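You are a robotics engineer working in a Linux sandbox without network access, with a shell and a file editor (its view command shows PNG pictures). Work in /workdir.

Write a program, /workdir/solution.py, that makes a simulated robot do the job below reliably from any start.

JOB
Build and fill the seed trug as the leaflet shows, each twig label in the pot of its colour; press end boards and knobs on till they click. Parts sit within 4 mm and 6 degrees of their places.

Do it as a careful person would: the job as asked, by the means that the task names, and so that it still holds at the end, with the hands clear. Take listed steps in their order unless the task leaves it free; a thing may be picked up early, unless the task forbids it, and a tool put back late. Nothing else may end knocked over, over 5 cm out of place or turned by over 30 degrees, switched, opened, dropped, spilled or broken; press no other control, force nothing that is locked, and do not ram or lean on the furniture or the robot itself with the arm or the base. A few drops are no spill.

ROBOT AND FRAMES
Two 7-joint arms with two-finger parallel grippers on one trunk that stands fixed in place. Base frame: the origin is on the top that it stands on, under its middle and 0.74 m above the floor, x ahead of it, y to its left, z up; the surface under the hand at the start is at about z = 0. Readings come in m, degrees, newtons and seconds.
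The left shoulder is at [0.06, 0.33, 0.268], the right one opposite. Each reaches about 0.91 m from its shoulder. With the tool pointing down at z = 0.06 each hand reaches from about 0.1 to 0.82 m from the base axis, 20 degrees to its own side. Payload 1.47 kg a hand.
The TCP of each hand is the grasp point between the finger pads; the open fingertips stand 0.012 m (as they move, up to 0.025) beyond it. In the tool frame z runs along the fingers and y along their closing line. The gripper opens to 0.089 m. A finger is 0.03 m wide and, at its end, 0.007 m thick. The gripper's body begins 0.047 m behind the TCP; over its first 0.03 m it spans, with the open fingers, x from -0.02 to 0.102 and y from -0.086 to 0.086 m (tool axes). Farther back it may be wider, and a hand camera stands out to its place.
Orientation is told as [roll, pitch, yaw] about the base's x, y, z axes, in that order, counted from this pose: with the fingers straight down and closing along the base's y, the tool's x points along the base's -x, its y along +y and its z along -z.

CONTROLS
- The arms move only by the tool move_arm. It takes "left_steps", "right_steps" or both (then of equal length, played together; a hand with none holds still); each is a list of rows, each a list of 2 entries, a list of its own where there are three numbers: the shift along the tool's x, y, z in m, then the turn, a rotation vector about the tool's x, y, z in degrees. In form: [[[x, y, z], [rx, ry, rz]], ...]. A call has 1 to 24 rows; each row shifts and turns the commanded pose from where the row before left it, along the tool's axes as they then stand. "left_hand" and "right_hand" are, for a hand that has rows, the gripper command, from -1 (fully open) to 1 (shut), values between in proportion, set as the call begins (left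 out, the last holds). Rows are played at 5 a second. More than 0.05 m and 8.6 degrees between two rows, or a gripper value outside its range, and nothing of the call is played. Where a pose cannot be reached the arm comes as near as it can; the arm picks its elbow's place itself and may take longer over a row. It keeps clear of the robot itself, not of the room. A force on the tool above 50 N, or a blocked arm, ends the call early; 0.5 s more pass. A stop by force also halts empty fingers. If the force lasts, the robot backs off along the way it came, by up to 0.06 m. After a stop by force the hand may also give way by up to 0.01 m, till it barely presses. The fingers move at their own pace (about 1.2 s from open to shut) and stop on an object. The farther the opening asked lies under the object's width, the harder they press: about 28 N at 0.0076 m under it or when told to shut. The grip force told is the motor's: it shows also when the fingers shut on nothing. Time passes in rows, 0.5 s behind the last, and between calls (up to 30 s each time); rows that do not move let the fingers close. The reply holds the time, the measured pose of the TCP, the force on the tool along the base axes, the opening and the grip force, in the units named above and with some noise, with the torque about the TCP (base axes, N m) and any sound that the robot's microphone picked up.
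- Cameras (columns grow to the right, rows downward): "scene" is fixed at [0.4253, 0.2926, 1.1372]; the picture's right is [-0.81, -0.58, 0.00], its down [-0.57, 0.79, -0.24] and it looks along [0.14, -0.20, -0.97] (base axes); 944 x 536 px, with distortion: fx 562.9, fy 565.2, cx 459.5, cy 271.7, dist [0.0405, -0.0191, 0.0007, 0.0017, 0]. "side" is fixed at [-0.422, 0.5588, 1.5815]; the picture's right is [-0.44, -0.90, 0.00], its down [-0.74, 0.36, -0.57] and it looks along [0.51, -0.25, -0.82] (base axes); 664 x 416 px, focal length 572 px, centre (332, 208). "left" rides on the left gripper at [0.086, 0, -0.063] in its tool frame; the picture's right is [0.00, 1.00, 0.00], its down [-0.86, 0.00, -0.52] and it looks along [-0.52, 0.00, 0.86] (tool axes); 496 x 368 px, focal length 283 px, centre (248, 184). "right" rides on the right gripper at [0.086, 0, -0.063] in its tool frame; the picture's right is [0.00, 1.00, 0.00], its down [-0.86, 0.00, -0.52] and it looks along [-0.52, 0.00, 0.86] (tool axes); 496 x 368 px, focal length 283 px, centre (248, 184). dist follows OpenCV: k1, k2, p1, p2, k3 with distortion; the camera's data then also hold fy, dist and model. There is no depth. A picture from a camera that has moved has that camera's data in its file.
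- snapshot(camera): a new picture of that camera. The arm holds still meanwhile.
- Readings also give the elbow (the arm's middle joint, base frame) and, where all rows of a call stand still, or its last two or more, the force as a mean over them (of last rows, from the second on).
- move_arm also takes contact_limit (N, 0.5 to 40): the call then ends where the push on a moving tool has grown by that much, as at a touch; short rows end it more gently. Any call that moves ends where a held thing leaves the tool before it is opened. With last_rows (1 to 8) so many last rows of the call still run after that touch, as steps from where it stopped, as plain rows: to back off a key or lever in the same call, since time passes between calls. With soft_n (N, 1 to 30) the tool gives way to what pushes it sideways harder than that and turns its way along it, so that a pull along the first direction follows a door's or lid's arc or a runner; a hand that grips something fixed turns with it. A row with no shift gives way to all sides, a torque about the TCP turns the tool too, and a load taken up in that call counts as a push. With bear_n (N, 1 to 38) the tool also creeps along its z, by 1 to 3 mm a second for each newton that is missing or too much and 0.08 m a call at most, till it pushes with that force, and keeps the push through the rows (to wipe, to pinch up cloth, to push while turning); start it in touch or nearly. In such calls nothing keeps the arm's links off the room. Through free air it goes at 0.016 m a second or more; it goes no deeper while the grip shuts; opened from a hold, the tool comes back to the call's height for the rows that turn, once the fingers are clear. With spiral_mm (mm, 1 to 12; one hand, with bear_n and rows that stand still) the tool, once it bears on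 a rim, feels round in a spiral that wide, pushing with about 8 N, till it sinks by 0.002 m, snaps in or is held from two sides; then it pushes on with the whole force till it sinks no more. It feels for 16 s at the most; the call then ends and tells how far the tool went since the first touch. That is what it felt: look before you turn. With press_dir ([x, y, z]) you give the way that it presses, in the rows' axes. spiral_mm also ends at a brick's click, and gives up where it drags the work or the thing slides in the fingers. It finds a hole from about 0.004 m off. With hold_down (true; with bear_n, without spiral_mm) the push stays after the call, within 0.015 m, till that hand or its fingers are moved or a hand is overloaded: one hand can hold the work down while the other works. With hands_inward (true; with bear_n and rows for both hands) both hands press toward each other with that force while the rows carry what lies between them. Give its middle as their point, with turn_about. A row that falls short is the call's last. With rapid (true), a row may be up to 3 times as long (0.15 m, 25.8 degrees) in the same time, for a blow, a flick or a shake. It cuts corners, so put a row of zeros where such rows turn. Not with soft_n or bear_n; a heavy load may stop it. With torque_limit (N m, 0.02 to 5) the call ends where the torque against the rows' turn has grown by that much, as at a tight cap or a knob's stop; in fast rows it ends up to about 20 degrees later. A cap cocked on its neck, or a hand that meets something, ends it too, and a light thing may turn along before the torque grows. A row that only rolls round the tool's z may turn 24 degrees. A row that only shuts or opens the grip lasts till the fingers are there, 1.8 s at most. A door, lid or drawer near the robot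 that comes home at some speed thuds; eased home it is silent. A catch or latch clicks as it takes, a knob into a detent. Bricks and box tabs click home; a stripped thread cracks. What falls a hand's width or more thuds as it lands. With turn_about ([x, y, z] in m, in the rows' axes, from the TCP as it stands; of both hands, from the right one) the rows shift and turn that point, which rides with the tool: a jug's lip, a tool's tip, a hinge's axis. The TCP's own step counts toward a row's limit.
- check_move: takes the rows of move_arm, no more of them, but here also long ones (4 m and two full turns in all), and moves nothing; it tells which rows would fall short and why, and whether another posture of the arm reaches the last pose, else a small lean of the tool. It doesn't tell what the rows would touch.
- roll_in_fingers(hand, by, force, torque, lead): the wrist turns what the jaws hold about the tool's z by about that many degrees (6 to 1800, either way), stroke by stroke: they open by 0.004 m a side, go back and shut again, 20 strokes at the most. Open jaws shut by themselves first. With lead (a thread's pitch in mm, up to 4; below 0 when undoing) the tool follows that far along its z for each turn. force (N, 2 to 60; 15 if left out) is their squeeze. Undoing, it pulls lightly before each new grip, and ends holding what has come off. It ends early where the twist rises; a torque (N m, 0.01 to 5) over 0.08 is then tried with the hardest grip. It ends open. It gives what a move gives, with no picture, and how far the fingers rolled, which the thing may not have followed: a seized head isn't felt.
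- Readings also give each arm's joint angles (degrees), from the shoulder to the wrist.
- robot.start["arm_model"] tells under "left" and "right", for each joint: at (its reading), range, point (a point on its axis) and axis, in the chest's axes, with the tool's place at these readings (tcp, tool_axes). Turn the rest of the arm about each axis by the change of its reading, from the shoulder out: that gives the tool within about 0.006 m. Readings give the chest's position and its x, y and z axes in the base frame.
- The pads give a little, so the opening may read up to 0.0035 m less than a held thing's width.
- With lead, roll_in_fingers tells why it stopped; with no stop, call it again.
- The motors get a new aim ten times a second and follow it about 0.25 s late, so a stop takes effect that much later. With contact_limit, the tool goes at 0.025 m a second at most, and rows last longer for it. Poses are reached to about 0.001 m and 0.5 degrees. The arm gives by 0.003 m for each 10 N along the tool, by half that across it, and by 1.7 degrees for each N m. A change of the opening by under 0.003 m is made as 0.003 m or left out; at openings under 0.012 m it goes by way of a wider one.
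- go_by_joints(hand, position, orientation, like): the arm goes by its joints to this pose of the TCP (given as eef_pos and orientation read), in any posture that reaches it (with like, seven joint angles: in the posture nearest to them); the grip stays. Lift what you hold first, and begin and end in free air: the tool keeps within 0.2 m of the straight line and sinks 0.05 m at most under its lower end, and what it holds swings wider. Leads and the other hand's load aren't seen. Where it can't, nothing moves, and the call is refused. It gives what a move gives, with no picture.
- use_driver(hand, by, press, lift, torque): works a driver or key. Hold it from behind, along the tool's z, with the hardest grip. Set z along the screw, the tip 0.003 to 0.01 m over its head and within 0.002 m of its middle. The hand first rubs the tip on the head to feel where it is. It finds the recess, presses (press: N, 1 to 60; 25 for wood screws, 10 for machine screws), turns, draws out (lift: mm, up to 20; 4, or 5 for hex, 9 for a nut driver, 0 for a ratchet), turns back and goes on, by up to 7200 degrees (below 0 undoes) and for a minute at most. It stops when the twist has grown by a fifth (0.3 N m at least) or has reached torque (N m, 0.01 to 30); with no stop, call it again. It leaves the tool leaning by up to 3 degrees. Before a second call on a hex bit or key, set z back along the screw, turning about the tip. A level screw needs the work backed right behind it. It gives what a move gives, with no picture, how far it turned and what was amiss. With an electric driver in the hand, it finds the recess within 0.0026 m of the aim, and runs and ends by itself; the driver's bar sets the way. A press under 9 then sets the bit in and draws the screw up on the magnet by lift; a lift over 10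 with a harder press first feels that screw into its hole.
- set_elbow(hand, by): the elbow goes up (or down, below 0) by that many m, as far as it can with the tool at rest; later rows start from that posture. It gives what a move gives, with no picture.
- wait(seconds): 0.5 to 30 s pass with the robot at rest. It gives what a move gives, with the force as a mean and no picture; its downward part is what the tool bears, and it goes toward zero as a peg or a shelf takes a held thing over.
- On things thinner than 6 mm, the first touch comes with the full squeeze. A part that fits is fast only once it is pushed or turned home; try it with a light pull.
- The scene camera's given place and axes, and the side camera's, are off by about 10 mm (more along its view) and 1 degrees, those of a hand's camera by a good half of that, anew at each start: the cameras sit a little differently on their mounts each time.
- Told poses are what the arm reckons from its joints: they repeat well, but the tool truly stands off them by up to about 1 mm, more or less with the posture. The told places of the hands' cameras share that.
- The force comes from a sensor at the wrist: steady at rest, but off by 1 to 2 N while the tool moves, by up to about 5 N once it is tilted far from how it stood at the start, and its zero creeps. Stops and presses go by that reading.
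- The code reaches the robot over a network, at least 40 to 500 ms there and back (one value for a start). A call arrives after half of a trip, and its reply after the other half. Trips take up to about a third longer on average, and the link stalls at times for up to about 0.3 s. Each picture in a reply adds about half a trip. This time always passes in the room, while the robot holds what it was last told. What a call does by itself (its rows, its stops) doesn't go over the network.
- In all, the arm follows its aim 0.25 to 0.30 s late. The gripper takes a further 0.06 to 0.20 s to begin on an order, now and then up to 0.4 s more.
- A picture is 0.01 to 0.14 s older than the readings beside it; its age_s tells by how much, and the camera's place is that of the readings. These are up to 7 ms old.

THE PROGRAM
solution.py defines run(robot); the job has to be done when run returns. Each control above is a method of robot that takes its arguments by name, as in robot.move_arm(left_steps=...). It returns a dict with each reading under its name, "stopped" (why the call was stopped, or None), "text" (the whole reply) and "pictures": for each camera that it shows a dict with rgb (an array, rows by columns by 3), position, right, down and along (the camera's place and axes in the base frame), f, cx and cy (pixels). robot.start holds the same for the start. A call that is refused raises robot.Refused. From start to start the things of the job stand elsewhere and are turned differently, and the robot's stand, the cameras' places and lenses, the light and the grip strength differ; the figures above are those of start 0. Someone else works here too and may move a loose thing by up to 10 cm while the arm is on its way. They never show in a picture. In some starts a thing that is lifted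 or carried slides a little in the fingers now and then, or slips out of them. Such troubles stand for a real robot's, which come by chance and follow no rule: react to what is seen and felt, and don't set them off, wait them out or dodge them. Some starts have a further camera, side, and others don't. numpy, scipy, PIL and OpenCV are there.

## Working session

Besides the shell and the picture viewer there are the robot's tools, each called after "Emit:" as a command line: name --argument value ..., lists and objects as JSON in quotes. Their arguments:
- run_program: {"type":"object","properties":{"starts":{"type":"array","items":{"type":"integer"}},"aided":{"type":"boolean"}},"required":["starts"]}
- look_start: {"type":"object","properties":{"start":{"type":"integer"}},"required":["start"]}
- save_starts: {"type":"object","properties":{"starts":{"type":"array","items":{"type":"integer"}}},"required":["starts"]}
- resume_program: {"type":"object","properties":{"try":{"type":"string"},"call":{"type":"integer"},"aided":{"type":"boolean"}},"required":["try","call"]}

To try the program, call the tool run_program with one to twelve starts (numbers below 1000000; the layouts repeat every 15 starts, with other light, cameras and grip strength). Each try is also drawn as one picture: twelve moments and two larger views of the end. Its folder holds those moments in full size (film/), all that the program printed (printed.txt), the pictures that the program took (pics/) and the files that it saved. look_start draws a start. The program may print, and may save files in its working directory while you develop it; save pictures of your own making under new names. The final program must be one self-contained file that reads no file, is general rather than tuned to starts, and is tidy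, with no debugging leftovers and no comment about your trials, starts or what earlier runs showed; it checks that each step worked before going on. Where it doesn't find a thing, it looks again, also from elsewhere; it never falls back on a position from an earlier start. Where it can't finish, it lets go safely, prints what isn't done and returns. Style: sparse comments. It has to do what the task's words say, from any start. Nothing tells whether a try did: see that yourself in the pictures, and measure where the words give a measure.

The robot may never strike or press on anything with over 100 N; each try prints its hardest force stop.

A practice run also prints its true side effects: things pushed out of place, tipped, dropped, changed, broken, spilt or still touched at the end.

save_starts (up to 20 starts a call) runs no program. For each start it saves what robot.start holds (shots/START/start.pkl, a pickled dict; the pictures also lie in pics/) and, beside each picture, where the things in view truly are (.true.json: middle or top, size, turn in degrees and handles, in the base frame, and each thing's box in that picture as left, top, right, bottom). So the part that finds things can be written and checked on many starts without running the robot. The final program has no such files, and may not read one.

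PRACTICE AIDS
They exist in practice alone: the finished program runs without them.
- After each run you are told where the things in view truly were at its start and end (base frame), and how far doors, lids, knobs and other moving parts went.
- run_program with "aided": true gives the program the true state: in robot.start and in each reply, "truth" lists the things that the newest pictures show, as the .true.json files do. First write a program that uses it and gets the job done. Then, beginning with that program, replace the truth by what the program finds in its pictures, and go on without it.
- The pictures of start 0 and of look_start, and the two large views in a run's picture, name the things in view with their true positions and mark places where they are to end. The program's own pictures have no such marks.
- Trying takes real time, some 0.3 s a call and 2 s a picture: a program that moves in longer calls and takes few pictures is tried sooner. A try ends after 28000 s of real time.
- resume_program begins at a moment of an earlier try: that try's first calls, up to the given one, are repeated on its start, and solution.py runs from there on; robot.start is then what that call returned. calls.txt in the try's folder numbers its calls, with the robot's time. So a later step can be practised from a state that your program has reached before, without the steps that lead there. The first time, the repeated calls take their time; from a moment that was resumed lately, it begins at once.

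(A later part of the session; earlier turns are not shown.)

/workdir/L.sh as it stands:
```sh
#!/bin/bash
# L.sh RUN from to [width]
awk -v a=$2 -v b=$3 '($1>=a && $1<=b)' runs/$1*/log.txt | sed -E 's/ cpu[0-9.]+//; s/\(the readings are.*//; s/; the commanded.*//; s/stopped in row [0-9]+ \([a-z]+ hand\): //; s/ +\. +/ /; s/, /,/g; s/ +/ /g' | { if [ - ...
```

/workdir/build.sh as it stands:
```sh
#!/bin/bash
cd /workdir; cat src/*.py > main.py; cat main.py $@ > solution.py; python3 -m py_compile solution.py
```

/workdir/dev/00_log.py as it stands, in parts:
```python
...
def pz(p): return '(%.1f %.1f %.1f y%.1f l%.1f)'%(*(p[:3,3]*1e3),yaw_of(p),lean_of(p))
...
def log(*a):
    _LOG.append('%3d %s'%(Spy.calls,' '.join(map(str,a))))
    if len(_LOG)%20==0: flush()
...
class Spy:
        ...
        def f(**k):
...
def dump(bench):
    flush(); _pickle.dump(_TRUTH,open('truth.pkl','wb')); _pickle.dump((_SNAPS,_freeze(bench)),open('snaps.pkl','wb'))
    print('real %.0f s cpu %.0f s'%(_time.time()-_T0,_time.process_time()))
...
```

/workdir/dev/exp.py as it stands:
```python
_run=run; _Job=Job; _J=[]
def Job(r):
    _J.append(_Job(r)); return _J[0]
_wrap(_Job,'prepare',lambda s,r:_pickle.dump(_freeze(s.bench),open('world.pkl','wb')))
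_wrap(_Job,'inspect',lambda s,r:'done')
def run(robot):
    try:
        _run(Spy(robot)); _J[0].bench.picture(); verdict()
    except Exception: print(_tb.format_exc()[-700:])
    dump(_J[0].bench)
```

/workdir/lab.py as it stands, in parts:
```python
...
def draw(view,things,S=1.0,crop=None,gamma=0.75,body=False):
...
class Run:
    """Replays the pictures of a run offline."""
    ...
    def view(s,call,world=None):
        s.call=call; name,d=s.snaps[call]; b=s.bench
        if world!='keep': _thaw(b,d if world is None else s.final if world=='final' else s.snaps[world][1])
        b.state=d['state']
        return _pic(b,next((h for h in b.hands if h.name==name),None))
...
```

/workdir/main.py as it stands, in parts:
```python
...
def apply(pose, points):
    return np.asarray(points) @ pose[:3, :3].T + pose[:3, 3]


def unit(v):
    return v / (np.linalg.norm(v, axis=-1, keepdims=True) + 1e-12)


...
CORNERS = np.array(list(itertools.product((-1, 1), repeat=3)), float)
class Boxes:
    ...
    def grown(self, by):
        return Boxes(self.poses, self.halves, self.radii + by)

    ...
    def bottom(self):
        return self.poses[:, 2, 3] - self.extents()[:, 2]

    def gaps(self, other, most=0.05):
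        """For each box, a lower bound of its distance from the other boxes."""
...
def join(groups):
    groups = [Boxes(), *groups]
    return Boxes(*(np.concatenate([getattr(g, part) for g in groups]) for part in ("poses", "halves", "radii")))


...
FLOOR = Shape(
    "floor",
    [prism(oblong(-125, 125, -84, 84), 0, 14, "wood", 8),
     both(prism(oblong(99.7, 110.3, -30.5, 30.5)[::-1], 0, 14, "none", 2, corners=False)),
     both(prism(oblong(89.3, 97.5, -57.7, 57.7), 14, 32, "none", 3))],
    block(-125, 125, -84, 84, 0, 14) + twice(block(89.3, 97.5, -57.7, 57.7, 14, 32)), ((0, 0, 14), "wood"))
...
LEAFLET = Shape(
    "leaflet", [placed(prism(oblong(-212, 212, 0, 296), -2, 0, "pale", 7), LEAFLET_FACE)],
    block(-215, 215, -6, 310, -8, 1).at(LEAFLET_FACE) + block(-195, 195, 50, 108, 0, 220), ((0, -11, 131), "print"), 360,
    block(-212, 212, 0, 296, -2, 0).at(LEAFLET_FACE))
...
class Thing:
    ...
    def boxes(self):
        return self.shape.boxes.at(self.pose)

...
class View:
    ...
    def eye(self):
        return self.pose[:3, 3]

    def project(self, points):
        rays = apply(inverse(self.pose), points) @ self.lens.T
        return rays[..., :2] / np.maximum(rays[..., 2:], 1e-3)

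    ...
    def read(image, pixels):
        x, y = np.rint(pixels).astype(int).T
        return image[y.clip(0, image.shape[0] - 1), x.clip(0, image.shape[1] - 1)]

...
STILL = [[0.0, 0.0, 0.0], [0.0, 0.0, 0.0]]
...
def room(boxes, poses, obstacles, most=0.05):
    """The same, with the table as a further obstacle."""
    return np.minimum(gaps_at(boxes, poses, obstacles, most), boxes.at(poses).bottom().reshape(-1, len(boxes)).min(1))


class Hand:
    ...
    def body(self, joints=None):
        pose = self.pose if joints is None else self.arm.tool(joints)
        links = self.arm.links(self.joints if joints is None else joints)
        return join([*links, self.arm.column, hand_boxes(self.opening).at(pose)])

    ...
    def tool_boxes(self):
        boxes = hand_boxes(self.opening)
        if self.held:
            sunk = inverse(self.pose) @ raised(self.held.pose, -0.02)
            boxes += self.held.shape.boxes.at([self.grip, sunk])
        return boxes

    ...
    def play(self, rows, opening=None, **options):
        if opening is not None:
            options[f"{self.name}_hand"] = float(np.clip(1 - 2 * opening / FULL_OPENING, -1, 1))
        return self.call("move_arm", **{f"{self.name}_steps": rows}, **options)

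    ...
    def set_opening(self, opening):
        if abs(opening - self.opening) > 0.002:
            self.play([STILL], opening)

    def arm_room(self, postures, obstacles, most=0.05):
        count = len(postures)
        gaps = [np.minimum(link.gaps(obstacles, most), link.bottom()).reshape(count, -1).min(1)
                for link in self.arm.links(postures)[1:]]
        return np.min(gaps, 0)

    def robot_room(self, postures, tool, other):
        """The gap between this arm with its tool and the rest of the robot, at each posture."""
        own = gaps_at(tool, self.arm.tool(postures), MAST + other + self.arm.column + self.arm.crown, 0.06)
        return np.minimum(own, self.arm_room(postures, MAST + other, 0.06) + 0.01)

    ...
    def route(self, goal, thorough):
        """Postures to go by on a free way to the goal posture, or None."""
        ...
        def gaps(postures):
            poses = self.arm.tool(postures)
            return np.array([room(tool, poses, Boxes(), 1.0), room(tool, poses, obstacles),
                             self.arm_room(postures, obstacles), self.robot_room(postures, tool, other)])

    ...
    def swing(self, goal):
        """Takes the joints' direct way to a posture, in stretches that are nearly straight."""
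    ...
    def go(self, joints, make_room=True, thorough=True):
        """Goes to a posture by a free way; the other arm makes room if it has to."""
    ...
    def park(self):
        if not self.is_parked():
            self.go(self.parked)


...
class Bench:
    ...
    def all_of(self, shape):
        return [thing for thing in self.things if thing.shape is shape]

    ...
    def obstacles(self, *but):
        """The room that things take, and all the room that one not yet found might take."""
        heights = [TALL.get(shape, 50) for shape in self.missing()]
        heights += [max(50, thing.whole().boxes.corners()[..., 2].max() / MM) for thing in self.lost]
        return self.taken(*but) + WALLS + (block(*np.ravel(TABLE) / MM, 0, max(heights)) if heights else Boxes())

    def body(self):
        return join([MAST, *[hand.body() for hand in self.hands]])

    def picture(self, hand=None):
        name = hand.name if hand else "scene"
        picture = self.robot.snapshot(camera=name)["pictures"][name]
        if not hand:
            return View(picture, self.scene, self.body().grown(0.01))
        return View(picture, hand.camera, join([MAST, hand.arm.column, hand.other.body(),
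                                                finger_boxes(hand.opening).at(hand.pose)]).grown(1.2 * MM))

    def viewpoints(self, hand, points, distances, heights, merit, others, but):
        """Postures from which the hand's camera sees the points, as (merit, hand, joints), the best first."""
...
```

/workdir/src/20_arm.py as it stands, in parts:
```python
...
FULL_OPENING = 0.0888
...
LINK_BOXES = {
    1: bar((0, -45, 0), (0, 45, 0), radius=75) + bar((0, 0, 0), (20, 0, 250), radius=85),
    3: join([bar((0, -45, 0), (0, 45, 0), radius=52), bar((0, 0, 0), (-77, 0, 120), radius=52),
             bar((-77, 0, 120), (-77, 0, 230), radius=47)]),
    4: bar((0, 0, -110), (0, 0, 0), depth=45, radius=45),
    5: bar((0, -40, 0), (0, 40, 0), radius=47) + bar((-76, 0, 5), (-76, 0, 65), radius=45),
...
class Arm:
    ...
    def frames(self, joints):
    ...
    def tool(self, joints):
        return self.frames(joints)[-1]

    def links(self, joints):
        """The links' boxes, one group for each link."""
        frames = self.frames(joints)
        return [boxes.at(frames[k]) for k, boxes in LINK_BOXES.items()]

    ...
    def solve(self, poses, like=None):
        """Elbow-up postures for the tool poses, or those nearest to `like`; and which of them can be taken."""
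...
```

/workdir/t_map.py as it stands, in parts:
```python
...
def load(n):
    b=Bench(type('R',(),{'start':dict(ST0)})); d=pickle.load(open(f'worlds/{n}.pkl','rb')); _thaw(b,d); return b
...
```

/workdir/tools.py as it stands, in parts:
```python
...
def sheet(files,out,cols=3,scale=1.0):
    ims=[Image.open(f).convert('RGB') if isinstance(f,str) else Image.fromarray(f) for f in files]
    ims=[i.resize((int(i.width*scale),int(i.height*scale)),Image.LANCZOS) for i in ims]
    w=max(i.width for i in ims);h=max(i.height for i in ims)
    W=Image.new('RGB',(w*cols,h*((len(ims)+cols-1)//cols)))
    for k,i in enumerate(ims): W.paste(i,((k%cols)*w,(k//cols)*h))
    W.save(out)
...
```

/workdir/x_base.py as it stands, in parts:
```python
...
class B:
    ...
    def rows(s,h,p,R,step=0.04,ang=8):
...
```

```bash
cd /workdir && grep -l "leant" runs/*/log.txt; Q=1 ./L.sh 023_start38 146 160 210 | grep -v PIC; cat > t_e.py <<'E'
from lab import *
w=lambda *a:sys.stdout.write(' '.join(map(str,a))+'\n')
r=Run('023_start38'); c=max(k for k in r.calls if k<=154); r.view(c); b=r.bench; h=b.hands[1]
Q=np.array([11,72,13,50,30,36,-72.])
for n,l in zip(['l1','l3','l4','l5'],h.arm.links(Q)):
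    g=sorted((l.gaps(t.boxes(),.1).min(),str(t)) for t in b.things)[:2]; w(n,(l.bottom().min()*1e3).round(),[(round(x*1e3),t) for x,t in g],(l.poses[:,:3,3]*1e3).round().tolist())
w(h.arm.solve(h.arm.tool(Q))[0].round()); w([pz(t.pose) for t in b.all_of(LEAFLET)+b.all_of(FLOOR)])
E
python3 t_e.py
```

```text
runs/015_start3/log.txt
runs/023_start38/log.txt
147 FITS slat True [-0.3 -1.3 0.5 | -2.7 0.0 0.1]
147 plan_for pot plate right tilt 40 cost 6.9 (856.8 -7.0 9.3 y153.1 l0.1) 
148 move r 1 right=-0.33 t327 [630.6,-60.2,192.1] F [0.3,0.4,-0.5] w58.9 q [3,36,9,83,45,72,68] 
149 go_b r 0 t331 [808.5,-28.2,190.8] F [-0.4,0.2,0.1] w58.9 q [12,58,9,48,28,49,-63] miss0 
150 go_b r 0 t332 [808.5,-29.6,101.9] F [0.0,0.0,-0.1] w58.9 q [11,64,11,52,30,41,-69] miss0 
152 move r 16 conta=4 t338 [809.0,-28.9,48.5] F [0.2,0.3,0.1] w58.9 q [11,70,13,50,30,38,-71] 
154 move r 11 conta=3 t341 [809.9,-30.0,36.7] F [0.0,0.2,0.1] w58.9 q [11,71,13,50,30,36,-72] the right forearm leant on something,up to 26 N
155 move r 4 conta=4 t342 [807.8,-28.6,30.5] F [0.5,0.0,-0.5] w58.9 q [11,72,13,50,30,36,-72] the right forearm leant on something,up to 34 N | hardest press of base,trunk or arm so far: 33 N
156 move r 1 right=1 t344 [808.3,-29.8,28.6] F [1.7,-0.6,4.1] w24.6 q [11,72,13,49,30,36,-72] the right forearm leant on something,up to 26 N | hardest press of base,trunk or arm so far: 33 N
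157 move r 11 t347 [807.0,-28.7,97.8] F [0.0,0.1,-0.8] w24.6 q [11,64,12,52,29,41,-68] hardest press of base,trunk or arm so far: 33 N
158 HELD pot plate slide [2.3 -0.0 0.1 | 0.0 -3.8 0.1] sup [[0.96,147.0]]
159 go_b l 0 t350 [510.2,546.2,210.6] F [-0.2,0.5,-0.9] w16.8 q [-24,10,-2,106,0,68,12] miss2 hardest press of base,trunk or arm so far: 33 N
160 go_b l 0 t351 [163.4,719.2,276.8] F [0.0,0.6,-0.6] w16.8 q [-72,-6,-3,114,0,82,0] miss3 hardest press of base,trunk or arm so far: 33 N
l1 183.0 [(41, 'leaflet'), (100, 'blue label')] [[60.0, -330.0, 268.0], [180.0, -307.0, 297.0]]
l3 209.0 [(26, 'leaflet'), (100, 'blue label')] [[347.0, -262.0, 310.0], [416.0, -244.0, 311.0], [528.0, -208.0, 285.0]]
l4 141.0 [(86, 'leaflet'), (100, 'blue label')] [[618.0, -171.0, 227.0]]
l5 119.0 [(68, 'leaflet'), (95, 'slat')] [[661.0, -152.0, 199.0], [744.0, -149.0, 187.0]]
[[ 11.  72.  12.  50.  31.  36. -72.]]
['(589.3 -304.6 -0.5 y179.8 l0.0)', '(590.2 23.9 0.3 y-179.9 l0.1)']
```

```bash
cd /workdir && python3 mkresume.py 023_start38 153; cat > dev/probe.py <<'E'
def run(robot):
    j=Job(Spy(robot)); b=j.bench; h,R=b.hands; R.play([STILL]*2); b.picture()
    h.set_opening(FULL_OPENING)
    e=np.array([[.38,-.3,.27]])+CORNERS*.05
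    for d,hs in (((.3,.36),(10,20)),((.3,.4),(60,75))):
        try:
            vp=b.viewpoints(h,e,d,hs,lambda l:1+abs(unit(l[:,:3,3]-e.mean(0))[:,0])*3,R.body().grown(-.0) if 0 else R.arm.column,b.things)
            vp=[v for v in vp if h.robot_room(v[2][None],h.tool_boxes(),R.body())[0]>.03]
            h.go(vp[0][2],False); b.picture(h)
        except Exception as x: print(repr(x))
    dump(b)
E
./build.sh dev/00_log.py dev/exp.py dev/resume.py dev/probe.py
```

```text
023_start38 call 153 log 153 off 0
```

Emit:
resume_program --try "023_start38" --call 155 --aided true

```text
start 38: the program ran to its end; ended at 353 s after 8 calls; force stops 0; side effects: none; picture: runs/028_start38/film.png
truly, at the start (base frame, m): trug floor middle [0.59, 0.025, 0.016], turned -180.0 degrees; side slat middle [0.254, -0.045, 0.029], turned -172.0 degrees; side slat middle [0.261, -0.096, 0.029], turned -172.0 degrees; pot plate middle [0.857, -0.007, 0.012], turned 153.0 degrees; red thumb pot middle [0.865, 0.176, 0.023], turned 108.0 degrees; red twig label middle [0.295, 0.034, 0.049], turned 178.0 degrees; yellow thumb pot middle [0.372, 0.204, 0.023], turned -154.0 degrees; yellow twig label middle [0.175, 0.038, 0.049], turned 178.0 degrees; blue thumb pot middle [0.31, 0.124, 0.023], turned -96.0 degrees; blue twig label middle [0.375, 0.032, 0.049], turned 178.0 degrees; purple thumb pot middle [0.282, -0.217, 0.023], turned 77.0 degrees; purple twig label middle [0.215, 0.037, 0.049], turned 178.0 degrees; white thumb pot middle [0.41, 0.119, 0.023], turned -133.0 degrees; white twig label middle [0.255, 0.036, 0.049], turned 178.0 degrees; green thumb pot middle [0.555, 0.167, 0.023], turned -87.0 degrees; green twig label middle [0.335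, 0.033, 0.049], turned 178.0 degrees
truly, at the end (base frame, m): trug floor middle [0.59, 0.024, 0.016], turned 180.0 degrees; side slat middle [0.59, -0.046, 0.033], turned -180.0 degrees; side slat middle [0.59, 0.094, 0.033], turned 0.0 degrees; pot plate middle [0.857, -0.007, 0.012], turned 153.0 degrees; red thumb pot middle [0.865, 0.176, 0.023], turned 108.0 degrees; red twig label middle [0.295, 0.034, 0.049], turned 178.0 degrees; yellow thumb pot middle [0.372, 0.204, 0.023], turned -154.0 degrees; yellow twig label middle [0.175, 0.038, 0.049], turned 178.0 degrees; blue thumb pot middle [0.31, 0.124, 0.023], turned -96.0 degrees; blue twig label middle [0.375, 0.032, 0.049], turned 178.0 degrees; purple thumb pot middle [0.282, -0.217, 0.023], turned 77.0 degrees; purple twig label middle [0.215, 0.037, 0.049], turned 178.0 degrees; white thumb pot middle [0.41, 0.119, 0.023], turned -133.0 degrees; white twig label middle [0.255, 0.036, 0.049], turned 178.0 degrees; green thumb pot middle [0.555, 0.167, 0.023], turned -87.0 degrees; green twig label middle [0.335, 0.033, 0.049], turned 178.0 degrees
real 105 s cpu 1 s
```

```bash
cd /workdir && cat > t_e.py <<'E'
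from lab import *
r=Run('028_start38'); ims=[]
for c in r.calls:
    v=r.view(c); b=r.bench; R=b.hands[1]; v.body=join(R.arm.links(R.joints))
    ims.append(draw(v,b.all_of(LEAFLET),1.0 if v.size[0]>600 else 1.4,body=True))
sheet(ims,'v/a.png',cols=2); print(r.calls)
E
python3 t_e.py
```

```text
[2, 7, 8]
```

View /workdir/v/a.png

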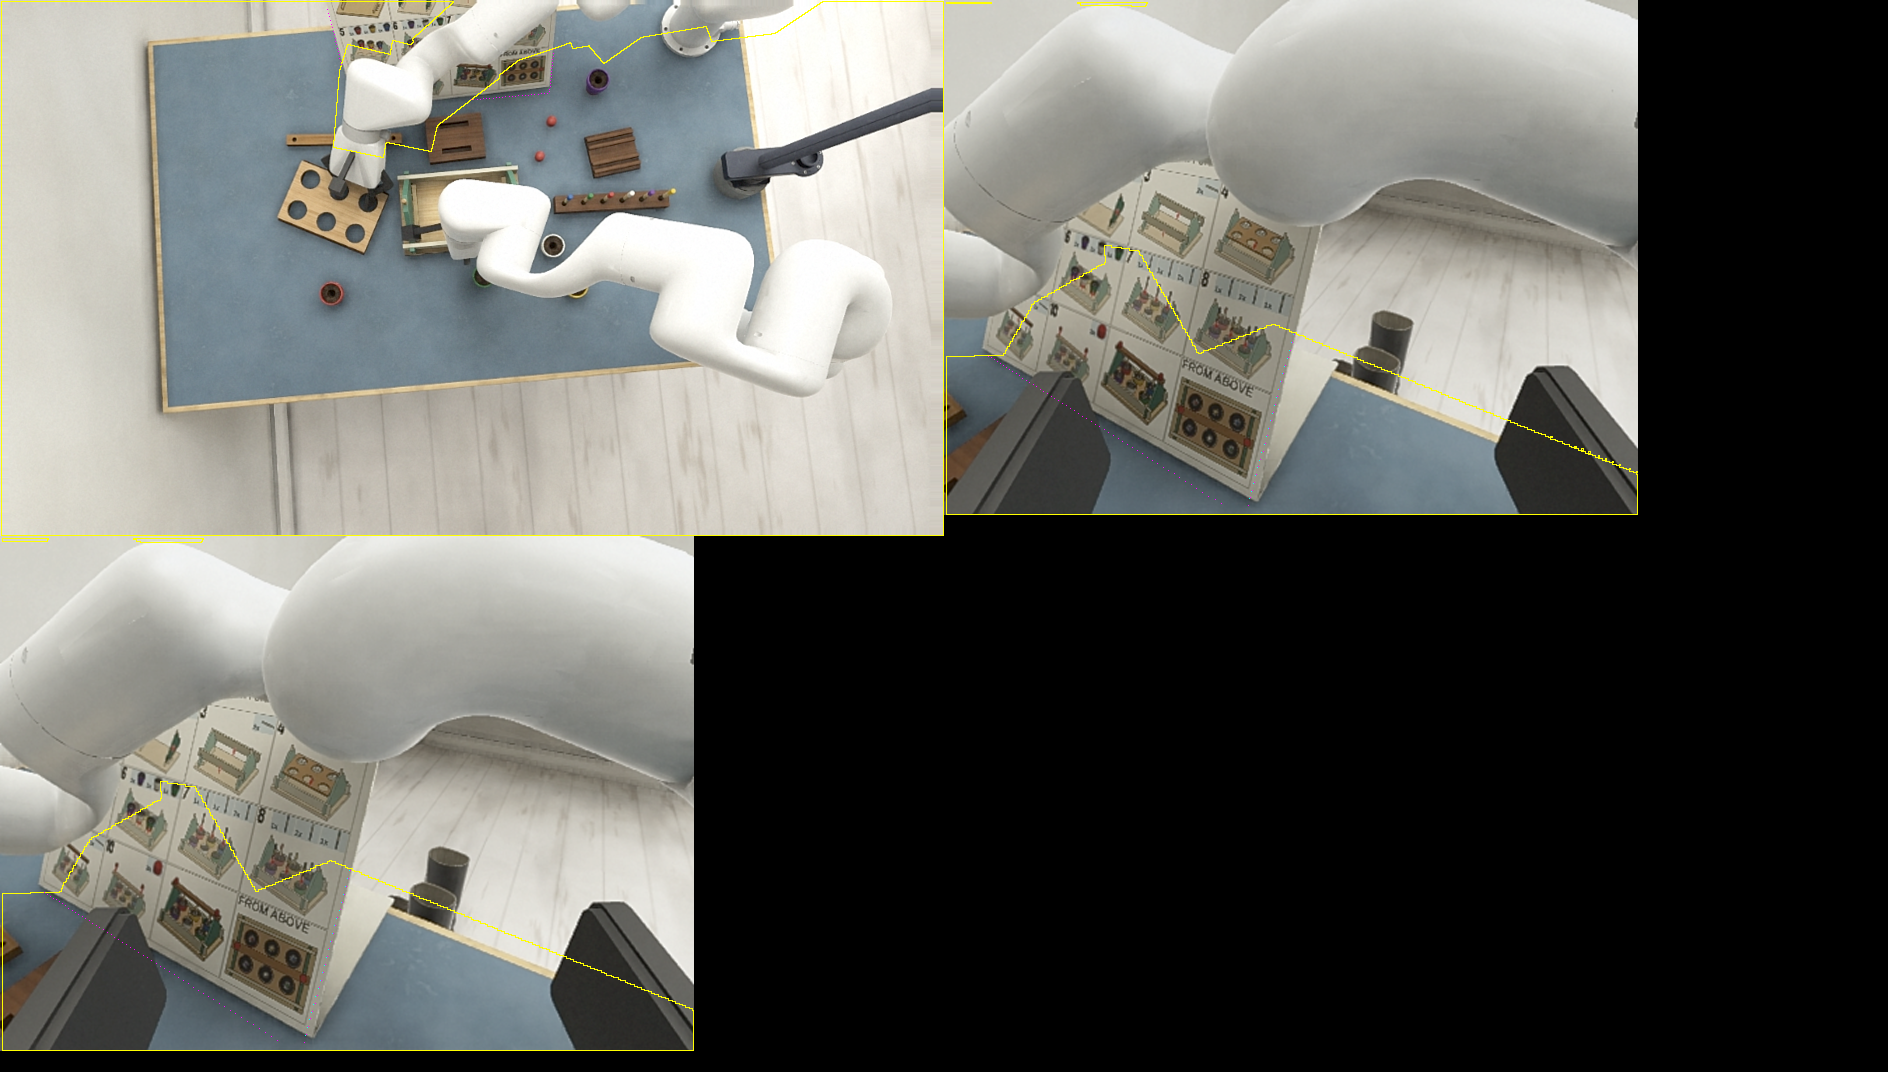

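```bash
cd /workdir && cat > dev/probe.py <<'E'
def run(robot):
    j=Job(Spy(robot)); b=j.bench; h,R=b.hands; R.play([STILL]*2); R.park(); b.berth=.07
    v=b.picture(); rng=np.random.default_rng(1); Q=[]
    while len(Q)<44:
        q=rng.uniform([5,5,-85,40,-165,-60,-30],[75,70,85,150,165,150,30]); F=h.arm.frames(q); P=np.array([f[0,:3,3] for f in F])
        on=v.eye+(P[[3,5,7]]-v.eye)*(v.eye[2]/(v.eye[2]-P[[3,5,7],2:]))
        if (abs(on[:2,1])<.3).all() and (on[:2,0]>.05).all() and (on[:2,0]<.85).all() and P[7,2]>.28 and P[5,2]>.3 and P[:,2].max()<.62 and h.robot_room(q[None],h.tool_boxes(),R.body())[0]>.05 and h.arm_room(q[None],b.obstacles(),.1)[0]>.09 and room(h.tool_boxes(),F[-1],b.obstacles(),.1)[0]>.08: Q.append(q)
    while Q:
        q=Q.pop(int(np.argmin([abs(x-h.joints).max() for x in Q])))
        try:
            way=h.route(q,False)
            if not way: continue
            for p in way: h.swing(p)
            h.play([STILL]*2); b.picture()
        except Trouble as x: log(repr(x))
    dump(b)
E
./build.sh dev/00_log.py dev/exp.py dev/resume.py dev/probe.py
```

```text
(no output)
```

Emit:
resume_program --try "023_start38" --call 153 --aided true

```text
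start 38: the program ran to its end; ended at 528 s after 149 calls; force stops 0; side effects: none; picture: runs/029_start38/film.png
truly, at the start (base frame, m): trug floor middle [0.59, 0.025, 0.016], turned -180.0 degrees; side slat middle [0.254, -0.045, 0.029], turned -172.0 degrees; side slat middle [0.261, -0.096, 0.029], turned -172.0 degrees; pot plate middle [0.857, -0.007, 0.012], turned 153.0 degrees; red thumb pot middle [0.865, 0.176, 0.023], turned 108.0 degrees; red twig label middle [0.295, 0.034, 0.049], turned 178.0 degrees; yellow thumb pot middle [0.372, 0.204, 0.023], turned -154.0 degrees; yellow twig label middle [0.175, 0.038, 0.049], turned 178.0 degrees; blue thumb pot middle [0.31, 0.124, 0.023], turned -96.0 degrees; blue twig label middle [0.375, 0.032, 0.049], turned 178.0 degrees; purple thumb pot middle [0.282, -0.217, 0.023], turned 77.0 degrees; purple twig label middle [0.215, 0.037, 0.049], turned 178.0 degrees; white thumb pot middle [0.41, 0.119, 0.023], turned -133.0 degrees; white twig label middle [0.255, 0.036, 0.049], turned 178.0 degrees; green thumb pot middle [0.555, 0.167, 0.023], turned -87.0 degrees; green twig label middle [0.335, 0.033, 0.049], turned 178.0 degrees
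truly, at the end (base frame, m): trug floor middle [0.59, 0.024, 0.016], turned 180.0 degrees; side slat middle [0.59, -0.046, 0.033], turned -180.0 degrees; side slat middle [0.59, 0.094, 0.033], turned 0.0 degrees; pot plate middle [0.857, -0.007, 0.012], turned 153.0 degrees; red thumb pot middle [0.865, 0.176, 0.023], turned 108.0 degrees; red twig label middle [0.295, 0.034, 0.049], turned 178.0 degrees; yellow thumb pot middle [0.372, 0.204, 0.023], turned -154.0 degrees; yellow twig label middle [0.175, 0.038, 0.049], turned 178.0 degrees; blue thumb pot middle [0.31, 0.124, 0.023], turned -96.0 degrees; blue twig label middle [0.375, 0.032, 0.049], turned 178.0 degrees; purple thumb pot middle [0.282, -0.217, 0.023], turned 77.0 degrees; purple twig label middle [0.215, 0.037, 0.049], turned 178.0 degrees; white thumb pot middle [0.41, 0.119, 0.023], turned -133.0 degrees; white twig label middle [0.255, 0.036, 0.049], turned 178.0 degrees; green thumb pot middle [0.555, 0.167, 0.023], turned -87.0 degrees; green twig label middle [0.335, 0.033, 0.049], turned 178.0 degrees
real 182 s cpu 8 s
```

```bash
cd /workdir && cat > m_link.py <<'E'
from lab import *
w=lambda *a:sys.stdout.write(' '.join(map(str,a))+'\n')
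r=Run('029_start38'); S=.004
g=np.stack(np.meshgrid(np.arange(-.16,.16,S),np.arange(-.16,.16,S),np.arange(-.24,.38,S),indexing='ij'),-1); pts=g.reshape(-1,3)
cnt={k:np.zeros(len(pts),np.uint8) for k in (1,2,3,4,5)}; n=0
for c in r.calls:
    v=r.view(c); h=r.bench.hands[0]; F=h.arm.frames(h.joints); n+=1
    R,G,B=v.rgb.transpose(2,0,1)
    empty=((v.surfaces[1]<50)&(B>R*1.12))|(R>B*1.45)
    empty=cv2.erode(empty.astype(np.uint8),np.ones((2,2)))>0
    for k in cnt:
        P=apply(F[k][0],pts); cnt[k]+=v.read(empty,v.project(P))&v.frames(P)
pickle.dump((g,{k:(cnt[k]<2).reshape(g.shape[:3]) for k in cnt}),open('cache/links.pkl','wb')); w(n)
E
python3 m_link.py; cat > m_link2.py <<'E'
from lab import *
g,V=pickle.load(open('cache/links.pkl','rb')); rows=[]; Z=2.2; h=Run('029_start38').bench.hands[0]
for k in V:
    ims=[]
    for ax in (1,0):
        d=V[k].sum(ax).astype(float); im=cv2.resize((np.clip(d/25,0,1)*170+(d>0)*60).astype(np.uint8).T[::-1],None,fx=4,fy=4,interpolation=cv2.INTER_NEAREST); im=cv2.cvtColor(im,cv2.COLOR_GRAY2RGB)
        P=lambda a,z:(int(a*1e3+162),int(378-z*1e3))
        for a in range(-150,151,50): cv2.line(im,P(a/1e3,-.24),P(a/1e3,.38),(0,90,160) if a else (0,200,255),1)
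        for z in range(-200,351,50): cv2.line(im,P(-.16,z/1e3),P(.16,z/1e3),(0,90,160) if z else (0,200,255),1)
        if k in LINK_BOXES:
            B=LINK_BOXES[k]; m=np.zeros(im.shape[:2],np.uint8)
            for pose,half,rad in zip(B.poses,B.halves,B.radii):
                C=apply(pose,CORNERS*half); hull=cv2.convexHull(np.array([P(p[1-ax],p[2]) for p in C],np.int32)); cv2.fillConvexPoly(m,hull,1); cv2.polylines(m,[hull],True,1,max(1,int(2*rad*1e3)))
            im[cv2.morphologyEx(m,cv2.MORPH_GRADIENT,np.ones((2,2)))>0]=(255,0,0)
        cv2.putText(im,f"{k} {'xy'[1-ax]}z",(4,18),0,.6,(255,255,0),2); ims.append(im)
    rows.append(np.vstack(ims))
Image.fromarray(np.hstack(rows)).save('v/a.png')
E
python3 m_link2.py
```

```text
45
```

View /workdir/v/a.png

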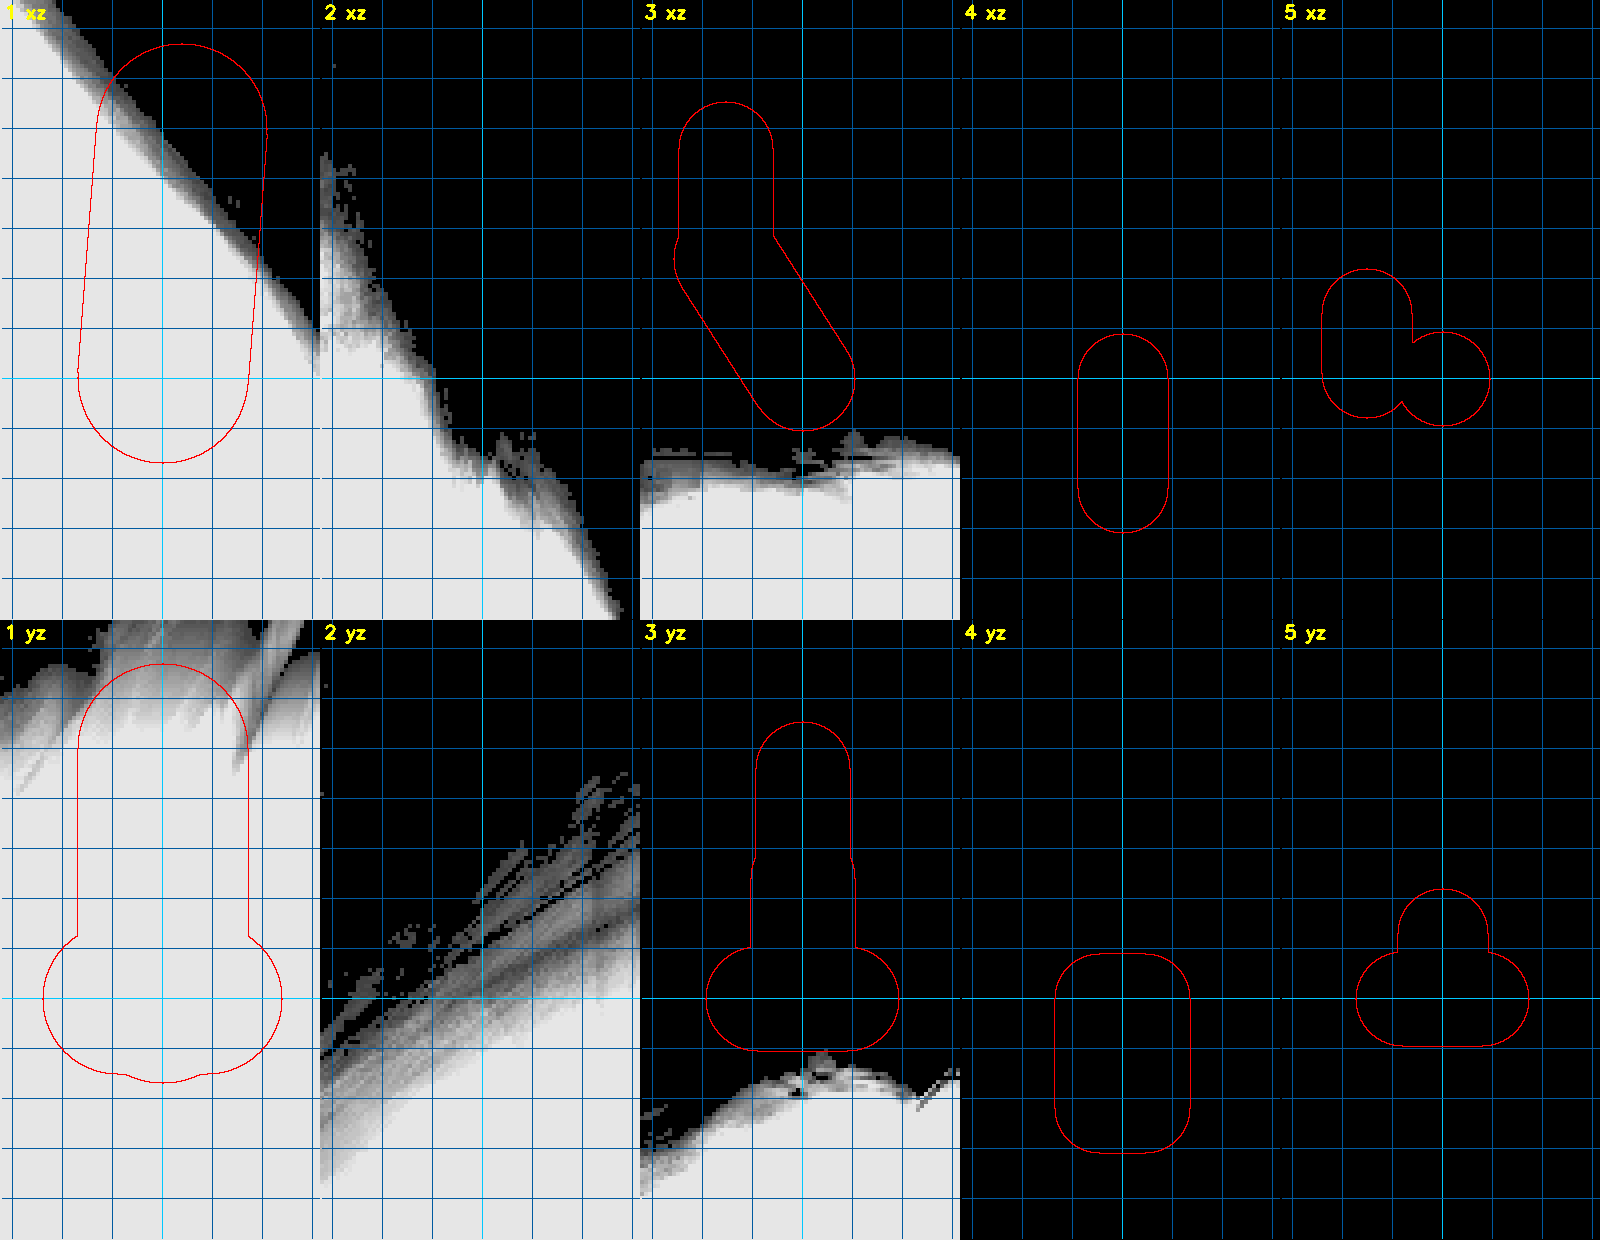

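```bash
cd /workdir && ls runs/029_start38/pics | grep png | wc -l; ls runs/029_start38/pics | grep png | head -4; cat > t_e.py <<'E'
from lab import *
r=Run('029_start38'); ims=[]
for c in r.calls[5::20]:
    v=r.view(c); b=r.bench; R=b.hands[0]; v.body=join(R.arm.links(R.joints))
    im=draw(v,[],1.0,body=True); R_,G,B=v.rgb.transpose(2,0,1); e=((v.surfaces[1]<50)&(B>R_*1.12))|(R_>B*1.45); im[e]=im[e]*[1,.5,.5]; ims.append(cv2.resize(im,None,fx=.7,fy=.7))
sheet(ims,'v/a.png',cols=2); print(len(r.calls),len(r.files))
E
python3 t_e.py
```

```text
46
185_right.png
190_scene.png
194_scene.png
197_scene.png
45 46
```

View /workdir/v/a.png

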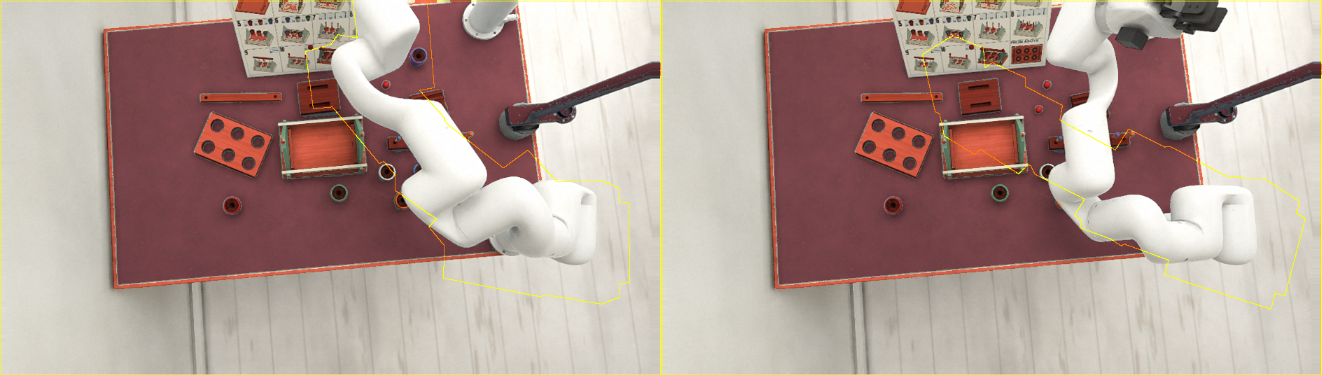

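```bash
cd /workdir && cat lab.py && cat m_link.py && cat m_link2.py && ls
```

```text
import sys,time,json,glob,pickle,os
exec(open('/workdir/main.py').read()); exec(open('/workdir/dev/00_log.py').read())
from PIL import Image
from tools import load_cam,sheet
ST0=pickle.load(open('/workdir/shots/0/start.pkl','rb'))
def body_of(st,q=None):
    out=[MAST]
    for h in HANDS:
        arm=Arm(st['arm_model'][h],st['chest position'])
        j=st[h+'_joint angles'] if q is None else q[h]
        out+=arm.links(j)+[arm.column,hand_boxes(FULL_OPENING).at(arm.tool(j))]
    return join(out)
def draw(view,things,S=1.0,crop=None,gamma=0.75,body=False):
    im=cv2.resize((255*(view.rgb/255)**gamma).astype(np.uint8),None,fx=S,fy=S,interpolation=cv2.INTER_CUBIC)
    if body:
        m=cv2.resize(view.free_of(view.body),im.shape[1::-1],interpolation=cv2.INTER_NEAREST)
        im[cv2.morphologyEx(m,cv2.MORPH_GRADIENT,np.ones((2,2)))>0]=(255,255,0)
    for t in things:
        e,o=view.visible_edges(t,solids(things,t))
        for u,k in zip((view.project(e['point'])+.5)*S-.5,o):
            cv2.circle(im,(int(round(u[0])),int(round(u[1]))),int(S>=1.9),(255,0,255) if k else (0,255,255),-1)
    if crop: im=im[max(0,int(crop[1]*S)):int(crop[3]*S),max(0,int(crop[0]*S)):int(crop[2]*S)]
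    return im
class Run:
    """Replays the pictures of a run offline."""
    class Refused(Exception): pass
    def __init__(s,name):
        s.dir=glob.glob(f'/workdir/runs/{name}*')[0]; s.snaps,s.final=pickle.load(open(s.dir+'/snaps.pkl','rb')); s.start=ST0
        s.files=sorted(f for f in glob.glob(s.dir+'/pics/*.png') if not os.path.basename(f).startswith('000'))
        s.files.sort(key=lambda f:int(os.path.basename(f).split('_')[0])); s.calls=sorted(s.snaps); s.bench=Bench(s)
    def snapshot(s,camera): return {'pictures':{camera:load_cam(s.files[s.calls.index(s.call)])}}
    def view(s,call,world=None):
        s.call=call; name,d=s.snaps[call]; b=s.bench
        if world!='keep': _thaw(b,d if world is None else s.final if world=='final' else s.snaps[world][1])
        b.state=d['state']
        return _pic(b,next((h for h in b.hands if h.name==name),None))
def residuals(pairs,things,round_=False,reach=2.5):
    """pairs: (view,thing). Prints the median outward miss (mm) of each edge."""
    G={}
    for v,t in pairs:
        e,o=v.visible_edges(t,solids(things,t))
        if not len(e): continue
        px,n,w=v.match(e,o,reach); d=np.linalg.norm(e['point']-v.eye,axis=1)
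        m=((px-v.project(e['point']))*n).sum(1)*d/v.lens[0,0]*1e3; l=placed(e,inverse(t.pose))
        for q,al,f,oo,mm,ww,dd in zip(l['point']*1e3,l['along'],l['faces'],o,m,w,d):
            if ww<.3 or dd>.4: continue
            if round_: key=('ring' if abs(al[2])<.01 else 'side',round(float(q[2]),1),round(float(np.hypot(*q[:2])),1),'out' if oo else 'in')
            else: key=tuple('*' if abs(a)>.1 else str(round(abs(x) if i<2 else x,1)) for i,(x,a) in enumerate(zip(q,al)))+('out' if oo else 'in',)
            G.setdefault(key,[]).append(mm)
    for k in sorted(G):
        if len(G[k])>=10: print(k,len(G[k]),'%.2f ±%.2f'%(np.median(G[k]),1.5*np.median(abs(G[k]-np.median(G[k])))),end=' ; ')
    print()
__all__=[k for k in list(globals()) if not k.startswith('__')]
from lab import *
w=lambda *a:sys.stdout.write(' '.join(map(str,a))+'\n')
r=Run('029_start38'); S=.004
g=np.stack(np.meshgrid(np.arange(-.16,.16,S),np.arange(-.16,.16,S),np.arange(-.24,.38,S),indexing='ij'),-1); pts=g.reshape(-1,3)
cnt={k:np.zeros(len(pts),np.uint8) for k in (1,2,3,4,5)}; n=0
for c in r.calls:
    v=r.view(c); h=r.bench.hands[0]; F=h.arm.frames(h.joints); n+=1
    R,G,B=v.rgb.transpose(2,0,1)
    empty=((v.surfaces[1]<50)&(B>R*1.12))|(R>B*1.45)
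    empty=cv2.erode(empty.astype(np.uint8),np.ones((2,2)))>0
    for k in cnt:
        P=apply(F[k][0],pts); cnt[k]+=v.read(empty,v.project(P))&v.frames(P)
pickle.dump((g,{k:(cnt[k]<2).reshape(g.shape[:3]) for k in cnt}),open('cache/links.pkl','wb')); w(n)
from lab import *
g,V=pickle.load(open('cache/links.pkl','rb')); rows=[]; Z=2.2; h=Run('029_start38').bench.hands[0]
for k in V:
    ims=[]
    for ax in (1,0):
        d=V[k].sum(ax).astype(float); im=cv2.resize((np.clip(d/25,0,1)*170+(d>0)*60).astype(np.uint8).T[::-1],None,fx=4,fy=4,interpolation=cv2.INTER_NEAREST); im=cv2.cvtColor(im,cv2.COLOR_GRAY2RGB)
        P=lambda a,z:(int(a*1e3+162),int(378-z*1e3))
        for a in range(-150,151,50): cv2.line(im,P(a/1e3,-.24),P(a/1e3,.38),(0,90,160) if a else (0,200,255),1)
        for z in range(-200,351,50): cv2.line(im,P(-.16,z/1e3),P(.16,z/1e3),(0,90,160) if z else (0,200,255),1)
        if k in LINK_BOXES:
            B=LINK_BOXES[k]; m=np.zeros(im.shape[:2],np.uint8)
            for pose,half,rad in zip(B.poses,B.halves,B.radii):
                C=apply(pose,CORNERS*half); hull=cv2.convexHull(np.array([P(p[1-ax],p[2]) for p in C],np.int32)); cv2.fillConvexPoly(m,hull,1); cv2.polylines(m,[hull],True,1,max(1,int(2*rad*1e3)))
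            im[cv2.morphologyEx(m,cv2.MORPH_GRADIENT,np.ones((2,2)))>0]=(255,0,0)
        cv2.putText(im,f"{k} {'xy'[1-ax]}z",(4,18),0,.6,(255,255,0),2); ims.append(im)
    rows.append(np.vstack(ims))
Image.fromarray(np.hstack(rows)).save('v/a.png')
L.sh
__pycache__
brief.sh
build.sh
cache
dev
e.py
ed.py
fitlib.py
lab.py
layouts.py
m_col.py
m_end.py
m_end2.py
m_fix.py
m_floor.py
m_link.py
m_link2.py
m_rest.py
main.py
mkresume.py
pics
runs
shots
sims.sh
solution.py
src
src_old1
start0
t_b.py
t_b2.py
t_c.py
t_cal.py
t_e.py
t_find.py
t_h.py
t_k.py
t_k2.py
t_k3.py
t_k4.py
t_l.py
t_map.py
t_n.py
t_o.py
t_o2.py
t_plan.py
t_r.py
t_rt.py
t_s.py
t_shape.py
t_sim.py
t_slide.py
t_surf.py
t_v.py
t_x.py
t_x2.py
t_x3.py
t_y.py
t_z.py
tools.py
v
worlds
x_base.py
```

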